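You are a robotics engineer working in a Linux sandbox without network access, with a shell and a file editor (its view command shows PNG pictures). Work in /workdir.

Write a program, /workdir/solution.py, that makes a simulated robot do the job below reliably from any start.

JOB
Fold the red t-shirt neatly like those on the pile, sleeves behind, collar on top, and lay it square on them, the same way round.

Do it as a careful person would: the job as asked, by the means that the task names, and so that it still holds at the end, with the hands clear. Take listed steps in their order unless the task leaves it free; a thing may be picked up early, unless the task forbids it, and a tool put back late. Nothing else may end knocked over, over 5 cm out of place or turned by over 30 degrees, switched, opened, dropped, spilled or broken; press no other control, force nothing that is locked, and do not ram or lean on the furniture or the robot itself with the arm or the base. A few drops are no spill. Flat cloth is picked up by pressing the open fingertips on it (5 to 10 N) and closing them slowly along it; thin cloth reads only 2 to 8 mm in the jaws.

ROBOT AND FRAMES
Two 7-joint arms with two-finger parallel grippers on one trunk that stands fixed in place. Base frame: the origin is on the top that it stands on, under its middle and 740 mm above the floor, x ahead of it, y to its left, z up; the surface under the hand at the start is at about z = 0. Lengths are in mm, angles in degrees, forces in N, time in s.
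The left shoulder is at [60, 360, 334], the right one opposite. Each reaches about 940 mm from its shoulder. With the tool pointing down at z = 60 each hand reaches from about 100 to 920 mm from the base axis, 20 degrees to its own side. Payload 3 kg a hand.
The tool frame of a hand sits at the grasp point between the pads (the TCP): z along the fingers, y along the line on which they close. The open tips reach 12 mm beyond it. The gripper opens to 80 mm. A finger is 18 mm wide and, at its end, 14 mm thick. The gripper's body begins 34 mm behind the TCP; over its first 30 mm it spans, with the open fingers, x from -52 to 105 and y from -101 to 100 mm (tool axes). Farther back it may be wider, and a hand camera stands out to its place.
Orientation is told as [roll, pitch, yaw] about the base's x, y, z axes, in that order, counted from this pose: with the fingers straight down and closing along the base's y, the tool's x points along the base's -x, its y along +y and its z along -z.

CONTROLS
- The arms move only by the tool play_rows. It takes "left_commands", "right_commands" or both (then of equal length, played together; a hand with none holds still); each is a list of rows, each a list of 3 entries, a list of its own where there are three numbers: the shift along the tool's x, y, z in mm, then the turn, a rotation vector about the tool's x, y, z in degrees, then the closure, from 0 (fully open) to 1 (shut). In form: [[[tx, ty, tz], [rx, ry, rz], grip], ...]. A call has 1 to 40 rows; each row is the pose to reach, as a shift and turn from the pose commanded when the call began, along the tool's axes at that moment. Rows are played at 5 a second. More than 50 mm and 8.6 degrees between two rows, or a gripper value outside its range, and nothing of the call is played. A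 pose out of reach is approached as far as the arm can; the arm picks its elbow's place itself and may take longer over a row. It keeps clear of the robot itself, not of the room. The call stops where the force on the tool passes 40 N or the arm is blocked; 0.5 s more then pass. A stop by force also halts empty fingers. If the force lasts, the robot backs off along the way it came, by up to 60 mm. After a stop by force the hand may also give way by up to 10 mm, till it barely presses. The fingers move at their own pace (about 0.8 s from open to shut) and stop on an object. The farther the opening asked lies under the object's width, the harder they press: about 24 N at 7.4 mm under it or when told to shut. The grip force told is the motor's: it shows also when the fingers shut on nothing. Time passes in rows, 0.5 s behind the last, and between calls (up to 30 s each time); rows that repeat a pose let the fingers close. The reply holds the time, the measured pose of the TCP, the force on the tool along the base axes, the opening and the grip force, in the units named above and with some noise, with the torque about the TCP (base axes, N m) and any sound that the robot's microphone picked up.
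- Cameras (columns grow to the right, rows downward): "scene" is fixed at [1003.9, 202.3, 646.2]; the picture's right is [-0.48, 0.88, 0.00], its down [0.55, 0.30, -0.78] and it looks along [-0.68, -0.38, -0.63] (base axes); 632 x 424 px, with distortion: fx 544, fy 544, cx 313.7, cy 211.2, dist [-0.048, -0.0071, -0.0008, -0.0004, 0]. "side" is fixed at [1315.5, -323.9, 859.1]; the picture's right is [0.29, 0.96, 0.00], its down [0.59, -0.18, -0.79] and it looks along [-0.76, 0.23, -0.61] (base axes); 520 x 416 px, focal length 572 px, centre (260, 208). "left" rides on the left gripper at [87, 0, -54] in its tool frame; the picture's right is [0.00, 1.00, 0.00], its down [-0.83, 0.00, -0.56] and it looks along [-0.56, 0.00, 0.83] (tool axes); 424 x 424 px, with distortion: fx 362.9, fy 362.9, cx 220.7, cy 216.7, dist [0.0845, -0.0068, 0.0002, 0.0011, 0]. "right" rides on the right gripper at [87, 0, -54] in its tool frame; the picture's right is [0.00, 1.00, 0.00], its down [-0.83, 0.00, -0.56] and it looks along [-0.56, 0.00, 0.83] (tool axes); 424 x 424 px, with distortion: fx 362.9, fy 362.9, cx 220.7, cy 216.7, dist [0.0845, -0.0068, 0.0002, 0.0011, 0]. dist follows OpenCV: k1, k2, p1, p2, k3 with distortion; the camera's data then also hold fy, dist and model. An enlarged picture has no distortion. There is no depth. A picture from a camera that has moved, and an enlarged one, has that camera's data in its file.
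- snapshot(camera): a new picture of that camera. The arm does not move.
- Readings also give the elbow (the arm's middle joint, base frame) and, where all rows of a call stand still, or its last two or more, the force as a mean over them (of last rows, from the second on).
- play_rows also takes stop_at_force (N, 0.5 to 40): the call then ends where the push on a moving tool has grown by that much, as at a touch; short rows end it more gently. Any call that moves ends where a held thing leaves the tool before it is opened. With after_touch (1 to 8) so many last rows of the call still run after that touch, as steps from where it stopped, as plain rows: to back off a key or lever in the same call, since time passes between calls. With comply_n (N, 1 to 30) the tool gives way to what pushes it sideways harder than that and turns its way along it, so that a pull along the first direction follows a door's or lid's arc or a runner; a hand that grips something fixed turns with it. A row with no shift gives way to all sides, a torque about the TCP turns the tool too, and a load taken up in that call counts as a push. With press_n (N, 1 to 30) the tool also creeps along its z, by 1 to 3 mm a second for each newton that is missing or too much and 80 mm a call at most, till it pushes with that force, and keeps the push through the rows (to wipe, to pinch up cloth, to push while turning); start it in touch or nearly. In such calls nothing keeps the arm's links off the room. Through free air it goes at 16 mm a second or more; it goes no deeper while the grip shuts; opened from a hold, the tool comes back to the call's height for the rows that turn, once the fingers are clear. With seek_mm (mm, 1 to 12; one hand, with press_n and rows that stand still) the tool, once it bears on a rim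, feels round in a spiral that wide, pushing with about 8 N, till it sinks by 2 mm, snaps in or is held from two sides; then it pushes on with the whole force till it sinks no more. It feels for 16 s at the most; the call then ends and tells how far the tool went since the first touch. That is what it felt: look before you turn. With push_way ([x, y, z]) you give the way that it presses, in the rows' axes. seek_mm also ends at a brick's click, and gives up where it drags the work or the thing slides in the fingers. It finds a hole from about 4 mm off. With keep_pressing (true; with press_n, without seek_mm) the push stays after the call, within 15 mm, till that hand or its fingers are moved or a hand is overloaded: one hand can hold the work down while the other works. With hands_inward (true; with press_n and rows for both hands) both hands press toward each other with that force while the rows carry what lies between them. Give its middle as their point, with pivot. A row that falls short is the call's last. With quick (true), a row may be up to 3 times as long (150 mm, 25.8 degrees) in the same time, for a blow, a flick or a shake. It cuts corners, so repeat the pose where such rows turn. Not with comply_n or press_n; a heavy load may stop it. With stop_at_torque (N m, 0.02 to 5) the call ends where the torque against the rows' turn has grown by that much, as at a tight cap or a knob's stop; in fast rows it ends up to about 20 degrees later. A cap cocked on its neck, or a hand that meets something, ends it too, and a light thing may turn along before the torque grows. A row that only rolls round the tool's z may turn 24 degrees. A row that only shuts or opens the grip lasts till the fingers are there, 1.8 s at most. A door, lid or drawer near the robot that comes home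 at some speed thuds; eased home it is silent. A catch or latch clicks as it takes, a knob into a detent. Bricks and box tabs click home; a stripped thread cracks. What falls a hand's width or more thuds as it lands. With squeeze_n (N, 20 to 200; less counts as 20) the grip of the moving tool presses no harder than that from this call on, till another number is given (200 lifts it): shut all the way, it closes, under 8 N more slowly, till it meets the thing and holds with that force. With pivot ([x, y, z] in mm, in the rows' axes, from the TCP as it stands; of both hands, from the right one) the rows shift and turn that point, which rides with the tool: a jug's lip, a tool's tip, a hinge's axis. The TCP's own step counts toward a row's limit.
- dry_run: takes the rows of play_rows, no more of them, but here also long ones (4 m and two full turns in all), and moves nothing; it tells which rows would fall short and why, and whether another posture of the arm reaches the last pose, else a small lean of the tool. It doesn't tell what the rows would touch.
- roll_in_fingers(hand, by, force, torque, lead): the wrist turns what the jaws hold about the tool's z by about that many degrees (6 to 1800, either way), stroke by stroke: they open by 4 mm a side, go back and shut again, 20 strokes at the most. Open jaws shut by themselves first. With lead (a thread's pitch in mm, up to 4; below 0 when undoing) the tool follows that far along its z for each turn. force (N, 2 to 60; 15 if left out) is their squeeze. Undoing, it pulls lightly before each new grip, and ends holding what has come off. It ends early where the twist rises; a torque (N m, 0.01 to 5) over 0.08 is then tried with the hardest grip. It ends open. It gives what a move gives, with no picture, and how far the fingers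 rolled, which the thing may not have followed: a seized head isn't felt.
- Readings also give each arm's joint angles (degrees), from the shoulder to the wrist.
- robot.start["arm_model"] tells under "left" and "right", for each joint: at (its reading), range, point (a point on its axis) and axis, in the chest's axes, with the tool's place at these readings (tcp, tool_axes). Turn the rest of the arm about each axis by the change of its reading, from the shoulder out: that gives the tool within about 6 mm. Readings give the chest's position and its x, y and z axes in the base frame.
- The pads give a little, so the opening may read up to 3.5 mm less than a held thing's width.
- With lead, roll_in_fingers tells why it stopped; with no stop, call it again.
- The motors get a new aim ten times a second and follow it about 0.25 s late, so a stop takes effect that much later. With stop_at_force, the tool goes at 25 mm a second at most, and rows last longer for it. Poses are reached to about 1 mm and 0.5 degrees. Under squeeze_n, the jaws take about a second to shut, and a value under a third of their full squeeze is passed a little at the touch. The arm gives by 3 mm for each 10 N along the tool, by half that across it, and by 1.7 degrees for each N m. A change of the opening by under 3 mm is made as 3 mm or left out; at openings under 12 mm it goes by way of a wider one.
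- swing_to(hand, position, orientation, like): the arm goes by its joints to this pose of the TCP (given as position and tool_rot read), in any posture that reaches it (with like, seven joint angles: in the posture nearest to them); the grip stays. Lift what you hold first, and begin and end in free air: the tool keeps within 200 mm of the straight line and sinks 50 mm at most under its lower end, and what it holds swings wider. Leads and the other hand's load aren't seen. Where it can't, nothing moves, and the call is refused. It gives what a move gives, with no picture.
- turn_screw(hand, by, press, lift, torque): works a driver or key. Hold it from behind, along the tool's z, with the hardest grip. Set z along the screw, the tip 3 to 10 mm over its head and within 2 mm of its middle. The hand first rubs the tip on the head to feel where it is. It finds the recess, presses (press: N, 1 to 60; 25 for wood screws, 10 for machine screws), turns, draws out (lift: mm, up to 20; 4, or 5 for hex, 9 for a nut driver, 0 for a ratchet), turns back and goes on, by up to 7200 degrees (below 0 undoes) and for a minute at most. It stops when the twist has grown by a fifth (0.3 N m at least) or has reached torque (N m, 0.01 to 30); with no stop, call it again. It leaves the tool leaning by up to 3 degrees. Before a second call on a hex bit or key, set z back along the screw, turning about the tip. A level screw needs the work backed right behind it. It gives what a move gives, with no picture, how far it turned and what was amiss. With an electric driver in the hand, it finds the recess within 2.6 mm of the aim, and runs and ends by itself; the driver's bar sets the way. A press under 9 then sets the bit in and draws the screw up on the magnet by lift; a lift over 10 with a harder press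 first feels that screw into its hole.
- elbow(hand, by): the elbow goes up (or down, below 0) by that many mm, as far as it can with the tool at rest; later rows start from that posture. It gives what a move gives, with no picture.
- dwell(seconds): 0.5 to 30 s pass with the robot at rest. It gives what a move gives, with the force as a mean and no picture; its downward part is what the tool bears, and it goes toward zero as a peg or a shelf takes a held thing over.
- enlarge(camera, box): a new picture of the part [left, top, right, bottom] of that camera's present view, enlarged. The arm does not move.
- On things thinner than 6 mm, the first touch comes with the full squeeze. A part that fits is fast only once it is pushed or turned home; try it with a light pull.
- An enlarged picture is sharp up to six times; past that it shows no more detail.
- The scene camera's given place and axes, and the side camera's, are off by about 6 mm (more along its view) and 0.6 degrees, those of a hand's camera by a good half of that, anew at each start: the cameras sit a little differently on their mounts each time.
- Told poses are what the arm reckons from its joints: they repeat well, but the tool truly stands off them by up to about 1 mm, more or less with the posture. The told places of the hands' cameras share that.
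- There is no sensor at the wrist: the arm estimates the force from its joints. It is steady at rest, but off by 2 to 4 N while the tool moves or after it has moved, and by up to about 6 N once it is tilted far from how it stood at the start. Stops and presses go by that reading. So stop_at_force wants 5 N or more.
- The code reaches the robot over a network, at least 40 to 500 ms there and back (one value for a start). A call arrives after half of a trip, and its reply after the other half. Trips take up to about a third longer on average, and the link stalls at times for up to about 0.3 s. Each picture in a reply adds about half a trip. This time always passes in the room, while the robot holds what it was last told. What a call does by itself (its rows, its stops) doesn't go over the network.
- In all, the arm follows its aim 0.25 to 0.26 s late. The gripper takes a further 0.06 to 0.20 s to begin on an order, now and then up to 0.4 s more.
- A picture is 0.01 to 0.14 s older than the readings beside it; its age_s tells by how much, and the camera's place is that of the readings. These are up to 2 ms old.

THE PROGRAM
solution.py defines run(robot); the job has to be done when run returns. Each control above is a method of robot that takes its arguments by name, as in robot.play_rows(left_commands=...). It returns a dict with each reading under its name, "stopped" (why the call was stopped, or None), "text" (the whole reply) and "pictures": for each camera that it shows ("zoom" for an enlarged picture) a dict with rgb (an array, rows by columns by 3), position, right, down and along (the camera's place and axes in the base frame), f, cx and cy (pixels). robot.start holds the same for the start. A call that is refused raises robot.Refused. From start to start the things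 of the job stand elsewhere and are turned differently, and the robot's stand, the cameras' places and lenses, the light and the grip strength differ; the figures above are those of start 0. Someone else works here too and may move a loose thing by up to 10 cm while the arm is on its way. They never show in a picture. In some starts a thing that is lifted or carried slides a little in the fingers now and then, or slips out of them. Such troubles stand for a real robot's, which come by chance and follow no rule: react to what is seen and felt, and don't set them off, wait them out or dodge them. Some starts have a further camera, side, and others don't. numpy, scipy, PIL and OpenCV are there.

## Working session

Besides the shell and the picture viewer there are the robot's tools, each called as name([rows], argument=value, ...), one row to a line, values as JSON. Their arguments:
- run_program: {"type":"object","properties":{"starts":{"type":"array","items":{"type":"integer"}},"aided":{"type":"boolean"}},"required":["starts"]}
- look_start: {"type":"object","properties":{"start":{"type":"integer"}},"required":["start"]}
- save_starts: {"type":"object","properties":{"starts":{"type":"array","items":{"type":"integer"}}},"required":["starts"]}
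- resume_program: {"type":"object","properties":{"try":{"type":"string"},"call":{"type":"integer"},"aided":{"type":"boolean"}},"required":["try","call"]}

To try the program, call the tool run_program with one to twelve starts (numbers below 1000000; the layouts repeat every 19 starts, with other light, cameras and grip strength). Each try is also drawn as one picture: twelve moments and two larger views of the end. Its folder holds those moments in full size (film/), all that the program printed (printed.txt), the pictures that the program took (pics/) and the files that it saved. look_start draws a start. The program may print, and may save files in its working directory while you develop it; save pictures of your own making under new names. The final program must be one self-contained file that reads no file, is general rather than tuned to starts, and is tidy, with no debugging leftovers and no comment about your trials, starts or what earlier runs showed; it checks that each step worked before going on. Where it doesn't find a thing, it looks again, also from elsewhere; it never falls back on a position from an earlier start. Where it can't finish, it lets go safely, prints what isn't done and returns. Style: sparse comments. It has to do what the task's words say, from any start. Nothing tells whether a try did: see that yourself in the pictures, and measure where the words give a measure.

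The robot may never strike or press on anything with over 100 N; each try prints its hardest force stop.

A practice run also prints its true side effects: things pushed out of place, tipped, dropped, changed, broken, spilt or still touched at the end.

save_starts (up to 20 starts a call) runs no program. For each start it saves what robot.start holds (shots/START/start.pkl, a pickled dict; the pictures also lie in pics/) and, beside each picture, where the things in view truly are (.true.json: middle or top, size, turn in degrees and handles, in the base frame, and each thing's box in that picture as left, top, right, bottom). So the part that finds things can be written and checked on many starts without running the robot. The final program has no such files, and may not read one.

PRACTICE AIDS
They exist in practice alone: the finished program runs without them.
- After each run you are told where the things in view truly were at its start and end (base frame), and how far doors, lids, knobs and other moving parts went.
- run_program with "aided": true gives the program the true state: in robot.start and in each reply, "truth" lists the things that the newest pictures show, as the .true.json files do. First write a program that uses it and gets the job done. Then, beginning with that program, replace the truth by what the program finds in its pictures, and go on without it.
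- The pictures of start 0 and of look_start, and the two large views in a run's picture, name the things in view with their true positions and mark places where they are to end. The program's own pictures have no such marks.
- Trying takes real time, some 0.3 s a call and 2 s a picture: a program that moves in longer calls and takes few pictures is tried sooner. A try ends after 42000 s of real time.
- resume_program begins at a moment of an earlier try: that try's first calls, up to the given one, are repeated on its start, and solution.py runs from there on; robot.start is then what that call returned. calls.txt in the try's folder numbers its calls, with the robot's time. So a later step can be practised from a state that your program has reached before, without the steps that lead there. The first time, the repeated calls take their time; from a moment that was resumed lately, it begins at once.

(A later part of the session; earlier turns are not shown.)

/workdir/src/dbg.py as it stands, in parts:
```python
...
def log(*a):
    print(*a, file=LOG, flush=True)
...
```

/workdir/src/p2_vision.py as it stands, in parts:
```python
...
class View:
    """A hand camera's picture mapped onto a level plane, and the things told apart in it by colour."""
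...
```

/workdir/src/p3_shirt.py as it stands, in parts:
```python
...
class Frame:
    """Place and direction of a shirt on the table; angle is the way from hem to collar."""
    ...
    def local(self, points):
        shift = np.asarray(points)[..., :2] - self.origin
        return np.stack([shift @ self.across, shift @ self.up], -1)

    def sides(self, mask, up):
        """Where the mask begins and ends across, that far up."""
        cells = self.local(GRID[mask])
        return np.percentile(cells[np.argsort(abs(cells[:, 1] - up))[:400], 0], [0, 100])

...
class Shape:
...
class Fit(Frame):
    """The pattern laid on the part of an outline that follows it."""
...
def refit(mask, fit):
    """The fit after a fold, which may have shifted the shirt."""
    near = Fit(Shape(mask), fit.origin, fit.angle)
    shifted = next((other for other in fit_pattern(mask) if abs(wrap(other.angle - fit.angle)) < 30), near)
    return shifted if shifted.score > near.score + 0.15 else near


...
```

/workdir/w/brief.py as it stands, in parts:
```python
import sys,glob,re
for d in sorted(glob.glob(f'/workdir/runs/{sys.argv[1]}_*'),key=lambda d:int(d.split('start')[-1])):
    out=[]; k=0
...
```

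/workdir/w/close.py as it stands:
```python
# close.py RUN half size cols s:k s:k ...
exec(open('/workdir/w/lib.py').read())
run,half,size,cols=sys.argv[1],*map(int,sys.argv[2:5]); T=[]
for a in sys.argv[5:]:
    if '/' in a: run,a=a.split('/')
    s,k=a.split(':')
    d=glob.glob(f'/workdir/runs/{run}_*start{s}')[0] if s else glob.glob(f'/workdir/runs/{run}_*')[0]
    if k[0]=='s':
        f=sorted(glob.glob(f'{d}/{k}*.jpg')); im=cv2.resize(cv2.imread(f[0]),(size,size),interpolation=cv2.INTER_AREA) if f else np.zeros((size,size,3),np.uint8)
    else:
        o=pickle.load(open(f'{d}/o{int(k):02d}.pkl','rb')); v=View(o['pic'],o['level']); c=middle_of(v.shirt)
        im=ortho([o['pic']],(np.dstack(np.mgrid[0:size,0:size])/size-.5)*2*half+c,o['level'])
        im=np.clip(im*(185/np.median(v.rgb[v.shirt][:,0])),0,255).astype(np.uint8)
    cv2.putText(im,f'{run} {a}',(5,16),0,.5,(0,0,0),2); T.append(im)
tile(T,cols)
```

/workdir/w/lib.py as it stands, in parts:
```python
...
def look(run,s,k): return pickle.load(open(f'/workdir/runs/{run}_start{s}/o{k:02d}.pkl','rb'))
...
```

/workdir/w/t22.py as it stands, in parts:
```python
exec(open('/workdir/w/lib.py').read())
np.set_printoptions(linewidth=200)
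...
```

View /workdir/w/a.jpg

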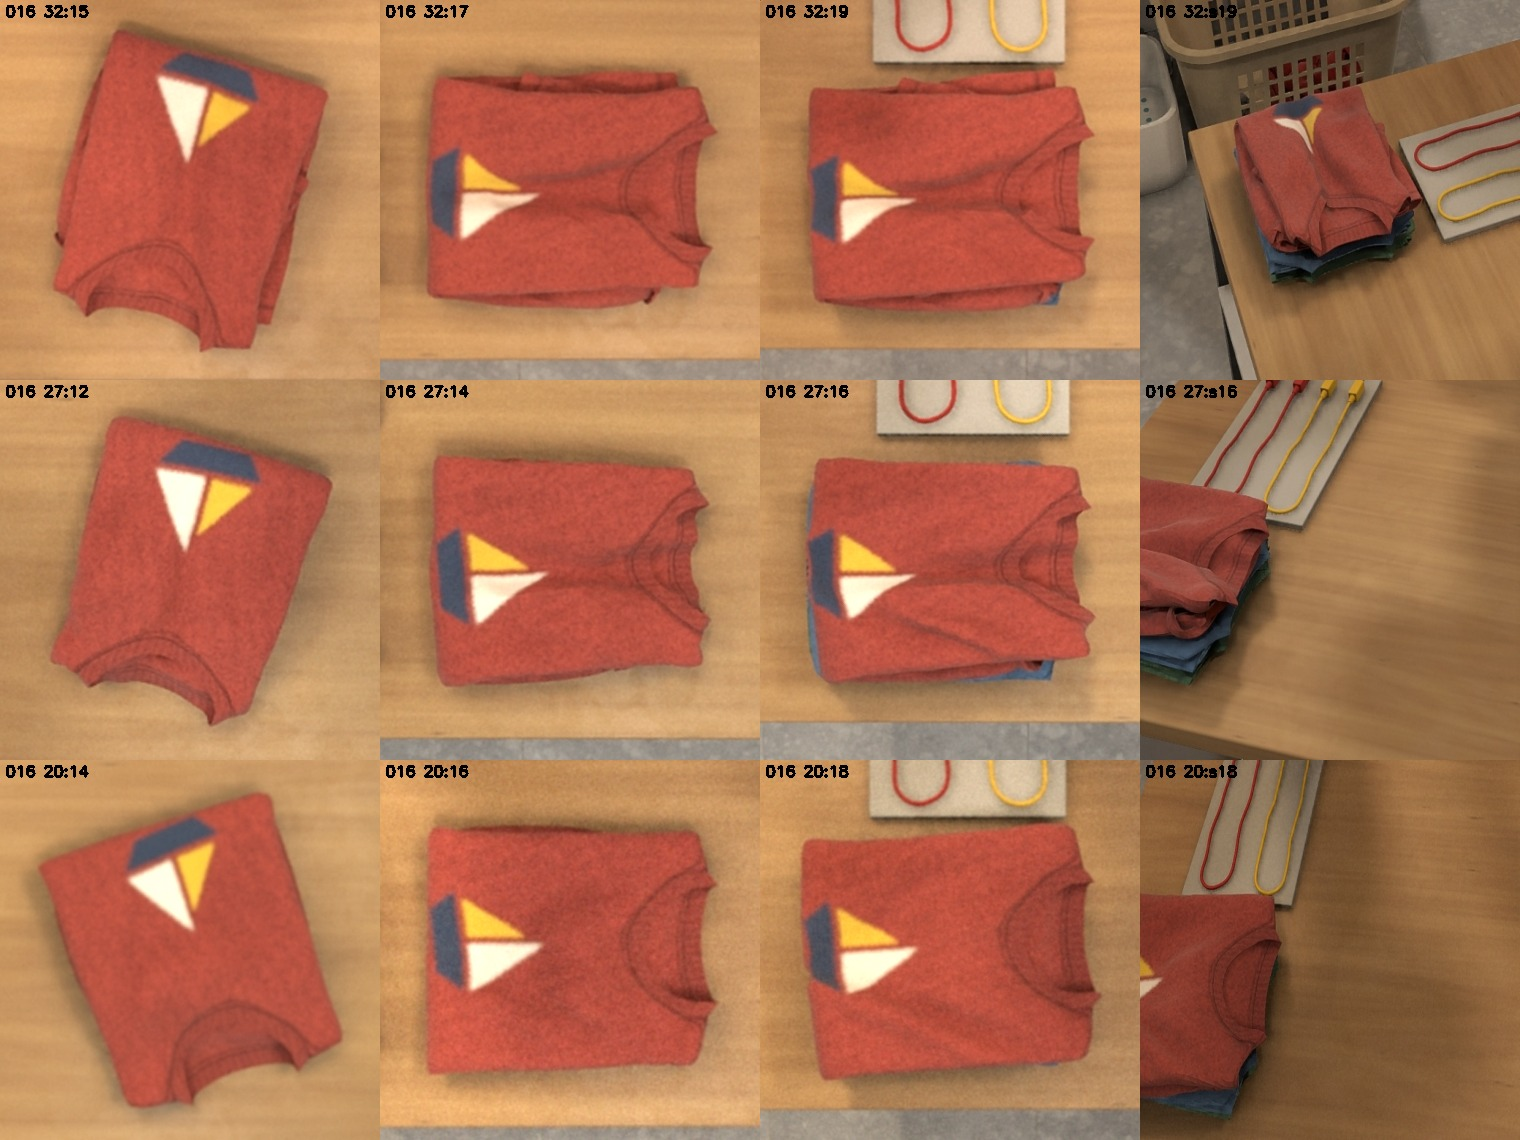

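```bash
cd /workdir; cat > w/t30.py <<'E'
import glob,json,re,sys
for d in sorted(glob.glob('/workdir/runs/016_*')):
    full={j['n']:j for j in map(json.loads,open(d+'/full.jsonl'))}
    L=open(d+'/log.txt').read().split('\n')
    out=[]
    for i,l in enumerate(L):
        if l.startswith('   measured'):
            m=re.search(r'\] (-?\d+) (\[\d+, \d+\]) ([\d.]+) bulge (\d+) \w+ ([\d.]+)',l); out.append(f'{m.group(2)} p{float(m.group(5)):.0f}')
        if l.startswith('>> carry stack'): out.append('STACK')
        if l.startswith('>> slide'):
            a=eval(l[9:])
            for k in L[i+1:i+12]:
                m=re.match(r' #(\d+) press .* ([lr])\[.* z([\d.]+)',k)
                if m:
                    h={'l':'left','r':'right'}[m.group(2)]; yaw=full[int(m.group(1))][h+'_tool_rot'][2]; z=m.group(3)
            rel=(yaw+90-a[0][3]+45)%180-45
            out.append(f'SLIDE({"along" if abs(rel)<45 else "across"} turn{a[1][3]-a[0][3]} z{z})')
    print(d[-2:],*out)
E
python3 w/t30.py
```

```text
20 [189, 217] p2856 SLIDE(along turn73 z21.7) [194, 226] p2772 STACK [190, 227] p2396
22
24 [166, 227] p2888 [176, 213] p2924 SLIDE(along turn-104 z20.3) [179, 229] p2616 STACK [179, 227] p2376
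25 [176, 422] p0 [178, 428] p0 [178, 427] p0
26 [175, 229] p3228 SLIDE(along turn-73 z21.7) [177, 232] p3140 STACK [171, 232] p2648
27 [182, 214] p3052 SLIDE(along turn108 z19.6) [181, 215] p2624 STACK [178, 220] p1952
28 [181, 421] p0 [180, 219] p2648 SLIDE(along turn-75 z20.7) [181, 222] p2376 STACK [175, 223] p1860
29 [213, 229] p2932
32 [186, 226] p2740 SLIDE(along turn106 z17.8) [186, 224] p1936 STACK [189, 223] p1824
36 [185, 230] p3044 SLIDE(along turn-58 z19.3) [180, 222] p2644 STACK [179, 216] p2176
37 [186, 431] p0 [185, 228] p1304 SLIDE(along turn170 z20.8) [188, 221] p904
40 [188, 228] p2764 SLIDE(along turn-179 z18.6) [183, 224] p2548 STACK [183, 223] p2104 SLIDE(along turn7 z61.4) [188, 220] p2140 SLIDE(along turn6 z61.1) [188, 217] p2036
```

```bash
cd /workdir; cat > w/t31.py <<'E'
exec(open('/workdir/w/lib.py').read())
rows=[]
for d in sorted(glob.glob(f'/workdir/runs/{sys.argv[1]}_*')):
    s=d.split('start')[-1]
    L=[l for l in open(d+'/log.txt') if not l.startswith(' #')]
    for i,l in enumerate(L):
        if l.startswith('== look'): k=int(l.split()[2])
        if l.startswith('   side') and 'failed' not in L[i+2]:
            m=re.match(r'   side (-?1) (\[.*?\]) (-?\d+) (.*)',l); side=int(m.group(1)); F=Frame(eval(m.group(2)),int(m.group(3)))
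            P=eval(L[i+1][L[i+1].index('{'):]); 
            j=i+2
            while L[j+1].startswith('== look'): j+=1
            k2=int(L[j].split()[2])
            a,b=(View(look(sys.argv[1],s,q)['pic'],8).shirt for q in (k,k2))
            F=Fit(Shape(a),F.origin,F.angle); G=refit(b,F)
            out=[]
            for p in sorted(P.values(),key=lambda p:F.local(np.array(p[0]))[1]):
                st,en=F.local(np.array(p)); up=st[1]
                reach=abs(F.sides(a,up))[::side][1]
                out.append(f'up{up:4.0f} reach{reach:4.0f} start{side*st[0]:4.0f} end{side*en[0]:4.0f} -> edge(table){abs(F.sides(b,up))[::side][1]:4.0f} (fit){abs(G.sides(b,up))[::side][1]:4.0f} other moved{(abs(F.sides(b,up))[::side][0]-abs(F.sides(a,up))[::side][0]):3.0f} |')
            print(s,k,f'{side:2d}',*out,'mid',*[round(abs(F.sides(b,y))[::side][1]) for y in (130,250,385)])
E
python3 w/t31.py 016
```

```text
20 11  1 up  22 reach 159 start 144 end  43 -> edge(table)  83 (fit)  82 other moved -7 | up 336 reach 242 start 221 end -13 -> edge(table)  89 (fit)  78 other moved -1 | mid 89 89 84
20 12 -1 up  26 reach 153 start 138 end  43 -> edge(table)  73 (fit)  99 other moved  9 | up 325 reach 235 start 214 end  13 -> edge(table) 109 (fit) 117 other moved  1 | mid 91 103 114
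22 12  1 up  82 reach 138 start 119 end  69 -> edge(table)  74 (fit)  74 other moved  1 | up 336 reach 225 start 200 end   7 -> edge(table)  90 (fit)  69 other moved -1 | mid 72 89 90
22 14 -1 up  30 reach 151 start 131 end  44 -> edge(table)  75 (fit)  53 other moved  2 | up 338 reach 194 start 168 end  25 -> edge(table)  59 (fit)  42 other moved 28 | mid 79 71 53
24 12  1 up  53 reach 159 start 146 end  39 -> edge(table)  79 (fit)  75 other moved -1 | up 342 reach 180 start 162 end  22 -> edge(table)  81 (fit)  77 other moved  0 | mid 83 82 80
24 13 -1 up  30 reach 158 start 143 end  40 -> edge(table)  81 (fit)  80 other moved  1 | up 337 reach 212 start 191 end   3 -> edge(table)  62 (fit)  79 other moved 23 | mid 79 68 58
24 26  1 up  51 reach 157 start 144 end  41 -> edge(table)  77 (fit)  78 other moved  1 | up 339 reach 194 start 174 end  15 -> edge(table)  84 (fit)  75 other moved  3 | mid 86 87 83
24 27 -1 up  32 reach 156 start 141 end  43 -> edge(table)  94 (fit)  73 other moved  4 | up 332 reach 205 start 184 end  12 -> edge(table)  59 (fit)  44 other moved 28 | mid 85 70 51
25 15  1 up  26 reach 158 start 143 end  44 -> edge(table)  72 (fit)  77 other moved -2 | up 334 reach 184 start 163 end  29 -> edge(table)  93 (fit)  82 other moved  1 | mid 90 95 88
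25 16 -1 up  29 reach 152 start 136 end  51 -> edge(table)  71 (fit)  76 other moved  1 | up 335 reach 200 start 180 end  20 -> edge(table)  88 (fit)  86 other moved  4 | mid 81 87 88
26 14  1 up  29 reach 156 start 141 end  48 -> edge(table)  79 (fit)  79 other moved -2 | up 337 reach 193 start 173 end  20 -> edge(table)  79 (fit)  75 other moved -2 | mid 81 81 81
26 16 -1 up  30 reach 158 start 143 end  45 -> edge(table)  84 (fit) 106 other moved  9 | up 337 reach 206 start 185 end  13 -> edge(table)  57 (fit)  84 other moved 32 | mid 78 68 52
27 9  1 up  43 reach 145 start 132 end  48 -> edge(table)  63 (fit)  63 other moved  0 | up 334 reach 223 start 203 end   1 -> edge(table)  95 (fit)  87 other moved -2 | mid 85 93 93
27 10 -1 up  51 reach 151 start 135 end  50 -> edge(table)  56 (fit)  71 other moved 24 | up 337 reach 195 start 173 end  18 -> edge(table)  59 (fit)  86 other moved 28 | mid 66 62 56
28 17  1 up  42 reach 159 start 144 end  41 -> edge(table)  60 (fit)  73 other moved  9 | up 339 reach 242 start 223 end -19 -> edge(table)  92 (fit)  85 other moved -2 | mid 74 86 95
28 19 -1 up  33 reach 146 start 128 end  60 -> edge(table)  51 (fit)  53 other moved 16 | up 336 reach 186 start 162 end  30 -> edge(table)  76 (fit)  82 other moved  8 | mid 73 79 73
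29 14  1 up  31 reach 158 start 145 end  41 -> edge(table)  82 (fit)  83 other moved -3 | up 337 reach 190 start 168 end  19 -> edge(table)  84 (fit)  81 other moved  1 | mid 82 83 85
29 15 -1 up  30 reach 158 start 143 end  43 -> edge(table) 100 (fit) 101 other moved  3 | up 337 reach 221 start 200 end  -1 -> edge(table)  97 (fit)  95 other moved 16 | mid 100 102 92
32 11  1 up  44 reach 159 start 144 end  41 -> edge(table)  90 (fit)  87 other moved -2 | up 342 reach 193 start 171 end  10 -> edge(table)  71 (fit)  69 other moved  1 | mid 90 78 67
32 13 -1 up  27 reach 148 start 129 end  60 -> edge(table)  74 (fit)  96 other moved 12 | up 338 reach 194 start 169 end  22 -> edge(table)  75 (fit)  87 other moved 16 | mid 78 78 69
36 17  1 up  28 reach 158 start 145 end  35 -> edge(table)  79 (fit)  74 other moved -7 | up 337 reach 209 start 189 end   4 -> edge(table)  81 (fit)  81 other moved -7 | mid 82 80 80
36 18 -1 up  51 reach 157 start 143 end  39 -> edge(table)  97 (fit)  75 other moved  1 | up 339 reach 201 start 180 end   8 -> edge(table)  64 (fit)  62 other moved 26 | mid 89 75 57
37 10  1 up  51 reach 158 start 145 end  40 -> edge(table)  84 (fit)  71 other moved -4 | up 343 reach 209 start 190 end   2 -> edge(table)  94 (fit)  98 other moved  4 | mid 90 95 93
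37 11 -1 up  33 reach 148 start 133 end  53 -> edge(table)  37 (fit)   4 other moved 14 | up 337 reach 233 start 211 end -24 -> edge(table)  84 (fit)  58 other moved  1 | mid 65 80 79
40 17  1 up  31 reach 156 start 142 end  44 -> edge(table)  68 (fit)  69 other moved -1 | up 337 reach 196 start 176 end  15 -> edge(table)  86 (fit)  82 other moved -1 | mid 81 84 84
40 18 -1 up  31 reach 155 start 141 end  46 -> edge(table) 100 (fit)  96 other moved  1 | up 337 reach 190 start 169 end  22 -> edge(table)  92 (fit)  89 other moved  6 | mid 99 95 92
```

```bash
cd /workdir; for s in 22 28 32 25 37 26 29; do awk -v s=$s '/^== look/{k=$3} /^>> carry/{c=$3} / press /{p=$0} / pinch /{q=$0} /carry failed/{print s,k,c; print substr(p,1,150); print substr(q,1,150)}' runs/016_start$s/log.txt; done | sed 's/ R[0-9]* t[0-9.]*//' | head -50; python3 w/close.py 016 270 380 4 32:12 32:13 28:18 28:19 22:11 22:12 28:20 28:21 25:17 25:18 37:12 37:13
```

```text
22 11 fold_sides
 #77 press n5 l[563, 168] z14.4 w27.2 F7 r[253, 178] z14.7 w28.2 F8 
 #78 pinch n6 l[567, 150] z17.1 w2.0 F-1 r[257, 160] z17.1 w1.4 F1 
22 13 fold_sides
 #97 press n3 l[630, -91] z15.4 w27.9 F8 
 #98 pinch n6 l[625, -73] z16.7 w0.0 F-1 r[336, -188] z20.4 w4.1 F-0 
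28 18 fold_sides
 #125 press n3 l[321, 123] z15.0 w26.5 F10 r[616, 66] z14.5 w27.9 F7 
 #126 pinch n6 l[316, 106] z18.1 w0.0 F-1 r[610, 48] z16.7 w4.0 F-0 
28 20 halve
 #142 press n5 l[651, -69] z16.9 w30.0 F10 r[609, -195] z17.0 w29.6 F7 
 #143 pinch n6 l[632, -63] z18.1 w2.1 F1 r[590, -190] z21.7 w0.0 F1 
32 12 fold_sides
 #94 press n3 r[549, -247] z14.6 w27.0 F9 
 #95 pinch n6 l[239, -185] z16.9 w2.3 F1 r[553, -229] z17.9 w0.0 F1 
25 6 hang
 #29 press n5 l[575, -32] z14.6 w29.1 F8 
 #30 pinch n6 l[564, -49] z17.6 w2.3 F-1 
25 17 halve
 #133 press n5 l[236, 35] z17.0 w28.9 F6 r[204, -94] z16.6 w29.1 F5 
 #134 pinch n6 l[255, 31] z20.7 w0.0 F-0 r[222, -99] z20.3 w2.5 F-0 
25 18 halve
 #133 press n5 l[236, 35] z17.0 w28.9 F6 r[204, -94] z16.6 w29.1 F5 
 #144 pinch n6 l[258, 32] z49.9 w37.6 F-2 r[222, -99] z41.8 w39.1 F-0 !!['left hand out of reach, approached as far as the arm can: row 3
25 19 halve
 #133 press n5 l[236, 35] z17.0 w28.9 F6 r[204, -94] z16.6 w29.1 F5 
 #153 pinch n6 l[260, 31] z76.1 w46.9 F0 r[225, -98] z99.7 w46.9 F-1 !!["right hand out of reach, approached as far as the arm can: row 1
25 22 hang
 #177 press n5 r[186, 39] z17.2 w29.4 F7 
 #178 pinch n6 r[202, 29] z20.3 w0.0 F-1 
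25 24 ends
 #200 press n5 l[202, -179] z16.7 w29.3 F8 r[543, -26] z15.1 w28.9 F7 
 #201 pinch n6 l[209, -196] z19.0 w1.5 F2 r[550, -44] z17.4 w3.8 F-1 
37 12 halve
 #93 press n5 l[278, 106] z17.0 w30.0 F6 r[162, 23] z16.4 w30.0 F9 
 #94 pinch n6 l[291, 92] z20.5 w3.4 F-1 r[176, 9] z20.4 w1.5 F0 
37 13 halve
 #104 press n3 r[164, 15] z16.4 w38.0 F8 
 #105 pinch n6 l[305, 74] z19.7 w4.6 F-1 r[181, -3] z20.0 w4.2 F-1 
26 7 ends
 #40 press n5 l[224, -59] z14.9 w29.4 F7 r[662, 62] z15.5 w28.9 F6 
 #41 pinch n6 l[229, -77] z18.5 w0.0 F-0 r[667, 43] z20.0 w3.4 F0 
26 24 hang
 #166 press n5 l[446, 3] z17.8 w29.5 F8 
 #167 pinch n6 l[434, -13] z20.9 w2.9 F-1 
26 27 ends
 #199 press n3 r[291, -52] z15.8 w29.8 F7 
 #200 pinch n6 l[697, 137] z16.4 w2.7 F-0 r[299, -70] z19.6 w1.1 F-1 
29 19 hang
 #150 press n5 r[519, -94] z20.5 w30.1 F8 
```

View /workdir/w/a.jpg

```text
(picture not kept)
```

```bash
cd /workdir; cat > w/t32.py <<'E'
import glob,json,re,os
import numpy as np
for d in sorted(glob.glob('/workdir/runs/0*')):
    if not os.path.exists(d+'/log.txt'): continue
    full={j['n']:j for j in map(json.loads,open(d+'/full.jsonl'))} if os.path.exists(d+'/full.jsonl') else {}
    for l in open(d+'/log.txt'):
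        m=re.match(r' #(\d+) (\w+)',l)
        if not m: continue
        for h,z,w in re.findall(r'([lr])\[[^\]]*\] z([\d.]+) w([\d.]+)',l):
            if float(w)<1.9:
                j=full.get(int(m.group(1)),{}); H={'l':'left','r':'right'}[h]
                print(d[-11:],m.group(1),m.group(2),h,z,w,j.get(H+'_grip_force'),end=' | ')
E
python3 w/t32.py | cut -c1-5000; echo; python3 - <<'E'
import glob,json,re
import numpy as np
W=[]
for d in sorted(glob.glob('/workdir/runs/016*')):
    for l in open(d+'/log.txt'):
        if re.match(r' #\d+ pinch',l):
            W+=[float(w) for w in re.findall(r' w([\d.]+)',l) if float(w)<15]
print(np.histogram(W,[0,.5,1,1.5,1.75,2,2.25,2.5,3,4,5,6,8,15]))
E
```

```text
005_start10 47 pinch l 88.9 0.0 28.5 | 005_start10 60 pinch l 88.7 0.0 24.7 | 005_start10 73 pinch l 85.5 0.0 28.1 | 005_start10 86 pinch l 86.7 0.0 27.3 | 005_start10 99 pinch l 92.0 0.0 28.4 | 005_start11 16 pinch l 29.5 0.0 3.5 | 005_start11 59 pinch l 98.7 0.0 16.0 | 005_start11 59 pinch r 85.1 0.0 14.3 | 005_start11 72 pinch l 106.3 0.0 16.6 | 005_start11 72 pinch r 85.8 0.0 16.1 | 005_start11 85 pinch l 109.3 0.0 15.9 | 005_start11 85 pinch r 86.9 0.0 16.5 | 005_start11 98 pinch l 106.4 0.0 15.5 | 005_start11 98 pinch r 87.8 0.0 17.0 | 005_start11 111 pinch l 103.4 0.0 16.8 | 005_start11 111 pinch r 86.9 0.0 16.5 | /005_start3 45 pinch l 24.5 0.0 32.6 | /005_start4 16 pinch r 26.9 0.0 29.2 | /005_start5 16 pinch l 29.7 0.0 0.0 | /005_start7 94 pinch l 18.8 0.0 20.0 | /005_start9 17 carry r 480.0 1.8 7.5 | /005_start9 18 carry r 480.8 1.8 7.7 | /005_start9 19 carry r 21.9 1.8 7.9 | 006_start11 72 carry r 386.1 1.8 21.2 | 006_start11 73 carry r 386.7 1.8 21.1 | 006_start11 74 carry r 19.4 1.8 20.9 | /006_start3 94 pinch r 16.2 1.6 28.3 | /006_start3 95 carry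 r 24.8 1.6 28.5 | /006_start3 105 pinch l 19.3 1.8 42.0 | /006_start3 106 carry l 33.9 1.8 42.5 | /006_start5 81 pinch r 19.6 0.0 26.5 | /006_start7 60 carry r 405.3 0.0 18.6 | /006_start7 61 carry r 404.9 0.0 19.3 | /006_start7 62 carry r 19.4 0.0 18.9 | /007_start0 15 travel l 90.9 0.0 17.3 | /007_start0 15 travel r 92.3 0.0 18.8 | /007_start0 16 go l 92.2 0.0 17.3 | /007_start0 16 go r 91.7 0.0 19.0 | /007_start0 17 travel l 91.9 0.0 17.4 | /007_start0 17 travel r 92.0 0.0 18.7 | /007_start0 18 go l 92.1 0.0 17.7 | /007_start0 18 go r 91.9 0.0 18.5 | /007_start0 19 travel l 91.7 0.0 18.9 | /007_start0 19 travel r 91.8 0.0 18.4 | /007_start0 20 go l 92.2 0.0 18.8 | /007_start0 20 go r 91.6 0.0 19.1 | /007_start0 21 travel l 91.6 0.0 16.8 | /007_start0 21 travel r 92.5 0.0 18.7 | /007_start0 22 go l 92.4 0.0 17.4 | /007_start0 22 go r 92.5 0.0 18.6 | /007_start0 23 travel l 92.1 0.0 18.7 | /007_start0 23 travel r 91.9 0.0 18.6 | /007_start0 24 go l 91.4 0.0 18.7 | /007_start0 24 go r 91.9 0.0 19.5 | /007_start0 25 travel l 92.6 0.0 18.9 | /007_start0 25 travel r 91.8 0.0 18.8 | /007_start0 26 go l 91.8 0.0 18.9 | /007_start0 26 go r 92.2 0.0 19.3 | /007_start0 27 rise r 92.2 0.0 18.4 | /007_start0 28 travel l 92.0 0.0 18.2 | /007_start0 28 travel r 91.9 0.0 18.9 | /007_start0 29 go l 92.2 0.0 18.1 | /007_start0 29 go r 92.1 0.0 18.7 | /007_start0 30 travel l 91.9 0.0 18.7 | /007_start0 30 travel r 92.1 0.0 18.5 | /007_start0 31 go l 91.7 0.0 18.9 | /007_start0 31 go r 91.7 0.0 19.0 | 007_start10 16 travel l 91.9 0.0 28.0 | 007_start10 16 travel r 92.6 0.0 28.3 | 007_start10 17 go l 92.0 0.0 27.7 | 007_start10 17 go r 92.0 0.0 28.4 | 007_start10 18 travel l 92.3 0.0 27.8 | 007_start10 18 travel r 91.7 0.0 28.6 | 007_start10 19 go l 92.1 0.0 27.3 | 007_start10 19 go r 91.8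 0.0 27.9 | 007_start10 20 rise r 91.9 0.0 28.1 | 007_start10 21 travel l 91.4 0.0 28.0 | 007_start10 21 travel r 92.0 0.0 28.2 | 007_start10 22 go l 92.2 0.0 27.9 | 007_start10 22 go r 92.5 0.0 28.4 | 007_start10 23 travel l 92.1 0.0 28.0 | 007_start10 23 travel r 91.4 0.0 27.9 | 007_start10 24 go l 150.3 0.0 27.8 | 007_start10 24 go r 147.4 0.0 28.6 | 007_start10 25 rise l 150.5 0.0 28.1 | 007_start10 27 travel l 94.7 0.0 27.9 | 007_start10 27 travel r 91.4 0.0 28.1 | 007_start10 28 go l 230.5 0.0 28.4 | 007_start10 28 go r 234.2 0.0 28.4 | 007_start10 29 rise l 231.2 0.0 27.9 | 007_start10 31 travel l 92.9 0.0 28.0 | 007_start10 31 travel r 96.6 0.0 27.8 | 007_start10 32 go l 92.5 0.0 27.8 | 007_start10 32 go r 93.4 0.0 28.0 | 007_start10 33 travel l 91.5 0.0 28.3 | 007_start10 33 travel r 89.7 0.0 27.6 | 007_start10 34 go l 91.6 0.0 28.3 | 007_start10 34 go r 91.1 0.0 27.9 | 007_start10 35 travel l 91.9 0.0 27.5 | 007_start10 35 travel r 92.0 0.0 27.7 | 007_start10 36 go l 92.2 0.0 28.3 | 007_start10 36 go r 95.3 0.0 27.6 | 007_start18 15 travel l 91.3 0.0 33.8 | 007_start18 15 travel r 92.0 0.0 33.4 | 007_start18 16 go l 91.9 0.0 33.3 | 007_start18 16 go r 91.3 0.0 33.4 | 007_start18 17 travel l 91.8 0.0 33.7 | 007_start18 17 travel r 92.3 0.0 32.9 | 007_start18 18 go l 92.6 0.0 33.2 | 007_start18 18 go r 92.6 0.0 33.4 | 007_start18 19 travel l 91.5 0.0 33.3 | 007_start18 19 travel r 92.2 0.0 33.3 | 007_start18 20 go l 92.1 0.0 33.5 | 007_start18 20 go r 90.9 0.0 33.0 | 007_start18 21 travel l 92.1 0.0 28.7 | 007_start18 21 travel r 92.1 0.0 33.2 | 007_start18 22 go l 92.2 0.0 28.7 | 007_start18 22 go r 92.4 0.0 33.5 | 007_start18 23 rise r 92.5 0.0 33.2 | 007_start18 24 travel r 92.1 0.0 32.9 | 007_start18 25 travel l 91.9 0.0 33.5 | 007_start18 25 travel r 92.0 0.0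 32.6 | 007_start18 26 go l 91.7 0.0 33.0 | 007_start18 26 go r 91.2 0.0 33.3 | 007_start18 27 rise r 91.5 0.0 33.9 | 007_start18 28 travel l 92.8 0.0 33.2 | 007_start18 28 travel r 92.6 0.0 33.1 | 007_start18 29 go l 92.0 0.0 33.2 | 007_start18 29 go r 91.8 0.0 33.5 | 007_start18 30 travel l 91.8 0.0 33.8 | 007_sta

(array([  8,   0,   2,   2,   6,  17,  27,  40, 116,  42,   5,  12,   1]), array([ 0.  ,  0.5 ,  1.  ,  1.5 ,  1.75,  2.  ,  2.25,  2.5 ,  3.  ,
        4.  ,  5.  ,  6.  ,  8.  , 15.  ]))
```

```bash
cd /workdir; grep -h -E ' w(0\.[1-9]|1\.[0-4])\b' runs/00[1-4]*/printed.txt runs/0*/log.txt 2>/dev/null | cut -c1-130 | head -20; grep -l -E ' w(0\.[1-9]|1\.[0-4])\b' runs/00[1-4]*/printed.txt runs/0*/log.txt; grep -n 'grips = \|/ 80' runs/004*start0/solution.py runs/003*/solution.py 2>/dev/null | head -5
```

```text
 #78 pinch n6 R2761 t195.9 l[567, 150] z17.1 w2.0 F-1 r[257, 160] z17.1 w1.4 F1 
 #200 pinch n6 R6166 t479.2 l[697, 137] z16.4 w2.7 F-0 r[299, -70] z19.6 w1.1 F-1 
runs/016_start22/log.txt
runs/016_start26/log.txt
runs/004_start0/solution.py:22:            self.g[h] = 1.0 if self.last[h + "_grip_force"] > 5 else float(np.clip(1 - w / 80, 0, 1))
runs/004_start0/solution.py:137:    g0 = 1 - w / 80
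runs/003_start0/solution.py:22:            self.g[h] = 1.0 if self.last[h + "_grip_force"] > 5 else float(np.clip(1 - w / 80, 0, 1))
runs/003_start0/solution.py:107:    g0 = 1 - w / 80
runs/003_start1/solution.py:22:            self.g[h] = 1.0 if self.last[h + "_grip_force"] > 5 else float(np.clip(1 - w / 80, 0, 1))
```

```bash
cd /workdir; grep -A14 '^== look 6 ' runs/016_start25/log.txt | cut -c1-330 | sed 's/ R[0-9]* t[0-9.]*//' | tail -13;  grep -A13 '^== look 24 ' runs/016_start26/log.txt | cut -c1-330| sed 's/ R[0-9]* t[0-9.]*//' | tail -13; python3 - <<'E'
import json
for s,ns in ((25,range(28,36)),(26,range(165,173))):
    f={j['n']:j for j in map(json.loads,open(f'/workdir/runs/016_start{s}/full.jsonl'))}
    for n in ns:
        if n in f: print(s,n,f[n]['left_joint angles'],f[n]['left_tool_rot'])
E
```

```text
 #27 travel n25 l[574, -32] z99.8 w29.1 F0 r[431, -500] z260.3 w80.0 F1 
 #28 pinch n6 l[574, -32] z23.1 w29.1 F1 
 #29 press n5 l[575, -32] z14.6 w29.1 F8 
 #30 pinch n6 l[564, -49] z17.6 w2.3 F-1 
 #31 carry n14 l[450, -154] z529.3 w2.3 F-2 
 #32 carry n4 l[450, -154] z529.4 w2.3 F-0 
 #33 carry n23 l[339, -262] z523.6 w2.3 F-2 !!['left hand out of reach, approached as far as the arm can: row 5 (row 5: the arm would meet the other arm; short by 8.0 mm and 0.0 degrees)']
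 #34 carry n35 l[338, -262] z520.9 w2.3 F-1 !!['left hand out of reach, approached as far as the arm can: row 1 (row 1: the arm would meet the other arm; short by 7.0 mm and 0.0 degrees)']
 #35 carry n34 l[338, -262] z521.1 w2.3 F-1 !!['left hand out of reach, approached as far as the arm can: row 1 (row 1: the arm would meet the other arm; short by 5.0 mm and 0.0 degrees)']
 #36 carry n26 l[591, 184] z35.8 w2.3 F0 
 #37 let_go n10 l[598, 198] z112.4 w30.2 F-1 
 !! carry failed
 #38 travel n16 l[392, -195] z552.8 w80.0 F-1 r[431, -500] z260.3 w80.0 F0 
>> carry hang 26 {'l': [[444, 2, 14, -34, 0], [669, 132, 21, -38, 0]]}
 #162 rise elbow[-2, 432, 647] l[430, 500] z260.0 w79.5 F-0 ['left hand out of reach, approached as far as the arm can: row 1']
 #163 travel n14 l[443, 1] z99.8 w30.4 F0 r[430, -498] z257.7 w80.0 F2 
 #164 approach elbow[156, 198, 601] l[443, 2] z100.2 w30.4 F0 ['left hand out of reach, approached as far as the arm can: row 1']
 #165 pinch n6 l[444, 3] z22.9 w30.4 F1 
 #166 press n5 l[446, 3] z17.8 w29.5 F8 
 #167 pinch n6 l[434, -13] z20.9 w2.9 F-1 
 #168 carry n14 l[396, -144] z529.3 w2.9 F-1 
 #169 carry n4 l[396, -144] z529.5 w2.9 F-0 
 #170 carry n22 l[357, -258] z529.3 w2.9 F-1 !!['left hand out of reach, approached as far as the arm can: row 4 (row 4: the arm would meet the other arm; short by 33.0 mm and 3.0 degrees)']
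 #171 carry elbow[94, 174, 601] l[357, -258] z529.5 w2.7 F-3 ['left hand out of reach, approached as far as the arm can: row 1']
 #172 carry n37 l[357, -258] z529.5 w2.7 F-2 !!['left hand out of reach, approached as far as the arm can: row 1 (row 1: the arm would meet the other arm; short by 11.0 mm and 1.0 degrees)']
 #173 carry n36 l[357, -258] z529.4 w2.7 F-2 !!['left hand out of reach, approached as far as the arm can: row 1 (row 1: the arm would meet the other arm; short by 5.0 mm and 1.0 degrees)']
25 28 [22.7, 45.3, 15.2, 102.0, -18.7, 35.4, -162.1] [0.0, -0.3, 148.9]
25 29 [22.8, 46.4, 14.9, 101.6, -19.2, 34.4, -161.8] [0.1, 0.0, 148.9]
25 30 [24.5, 46.3, 15.1, 101.4, -19.5, 34.8, -159.9] [-0.1, 0.2, 148.9]
25 31 [28.9, 19.6, 32.2, 66.7, -10.9, 93.6, -151.9] [0.9, 2.7, 149.8]
25 32 [28.2, 19.4, 32.9, 67.1, -10.7, 93.1, -151.8] [1.3, 2.8, 149.8]
25 33 [40.9, 20.7, 33.3, 68.7, -11.9, 82.8, -138.9] [6.7, 8.6, 149.8]
25 34 [40.8, 20.4, 33.3, 69.6, -11.8, 82.3, -138.9] [6.6, 8.6, 149.8]
25 35 [40.8, 20.4, 33.3, 69.5, -11.8, 82.3, -138.9] [6.6, 8.6, 149.8]
26 165 [-103.7, -35.7, 151.0, 127.6, 40.0, 26.1, -18.8] [0.1, 0.3, -33.8]
26 166 [-104.6, -36.4, 152.0, 127.2, 41.3, 25.3, -20.0] [-0.2, -0.2, -33.7]
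26 167 [-95.1, -39.2, 144.8, 126.0, 48.0, 29.1, -21.7] [0.2, 0.0, -33.8]
26 168 [-72.9, -20.4, 114.7, 74.7, 18.5, 96.2, 7.8] [0.1, 0.1, -37.4]
26 169 [-72.5, -20.5, 114.2, 74.9, 18.8, 96.1, 7.7] [0.0, 0.0, -37.4]
26 170 [-74.5, -28.2, 119.5, 67.7, 27.8, 84.9, 13.4] [-6.0, -10.8, -37.4]
26 171 [-81.4, -23.9, 132.0, 68.1, 20.1, 83.0, 16.8] [-6.0, -10.8, -37.4]
26 172 [-81.3, -23.9, 131.9, 68.2, 20.2, 83.0, 16.7] [-6.1, -10.8, -37.5]
```

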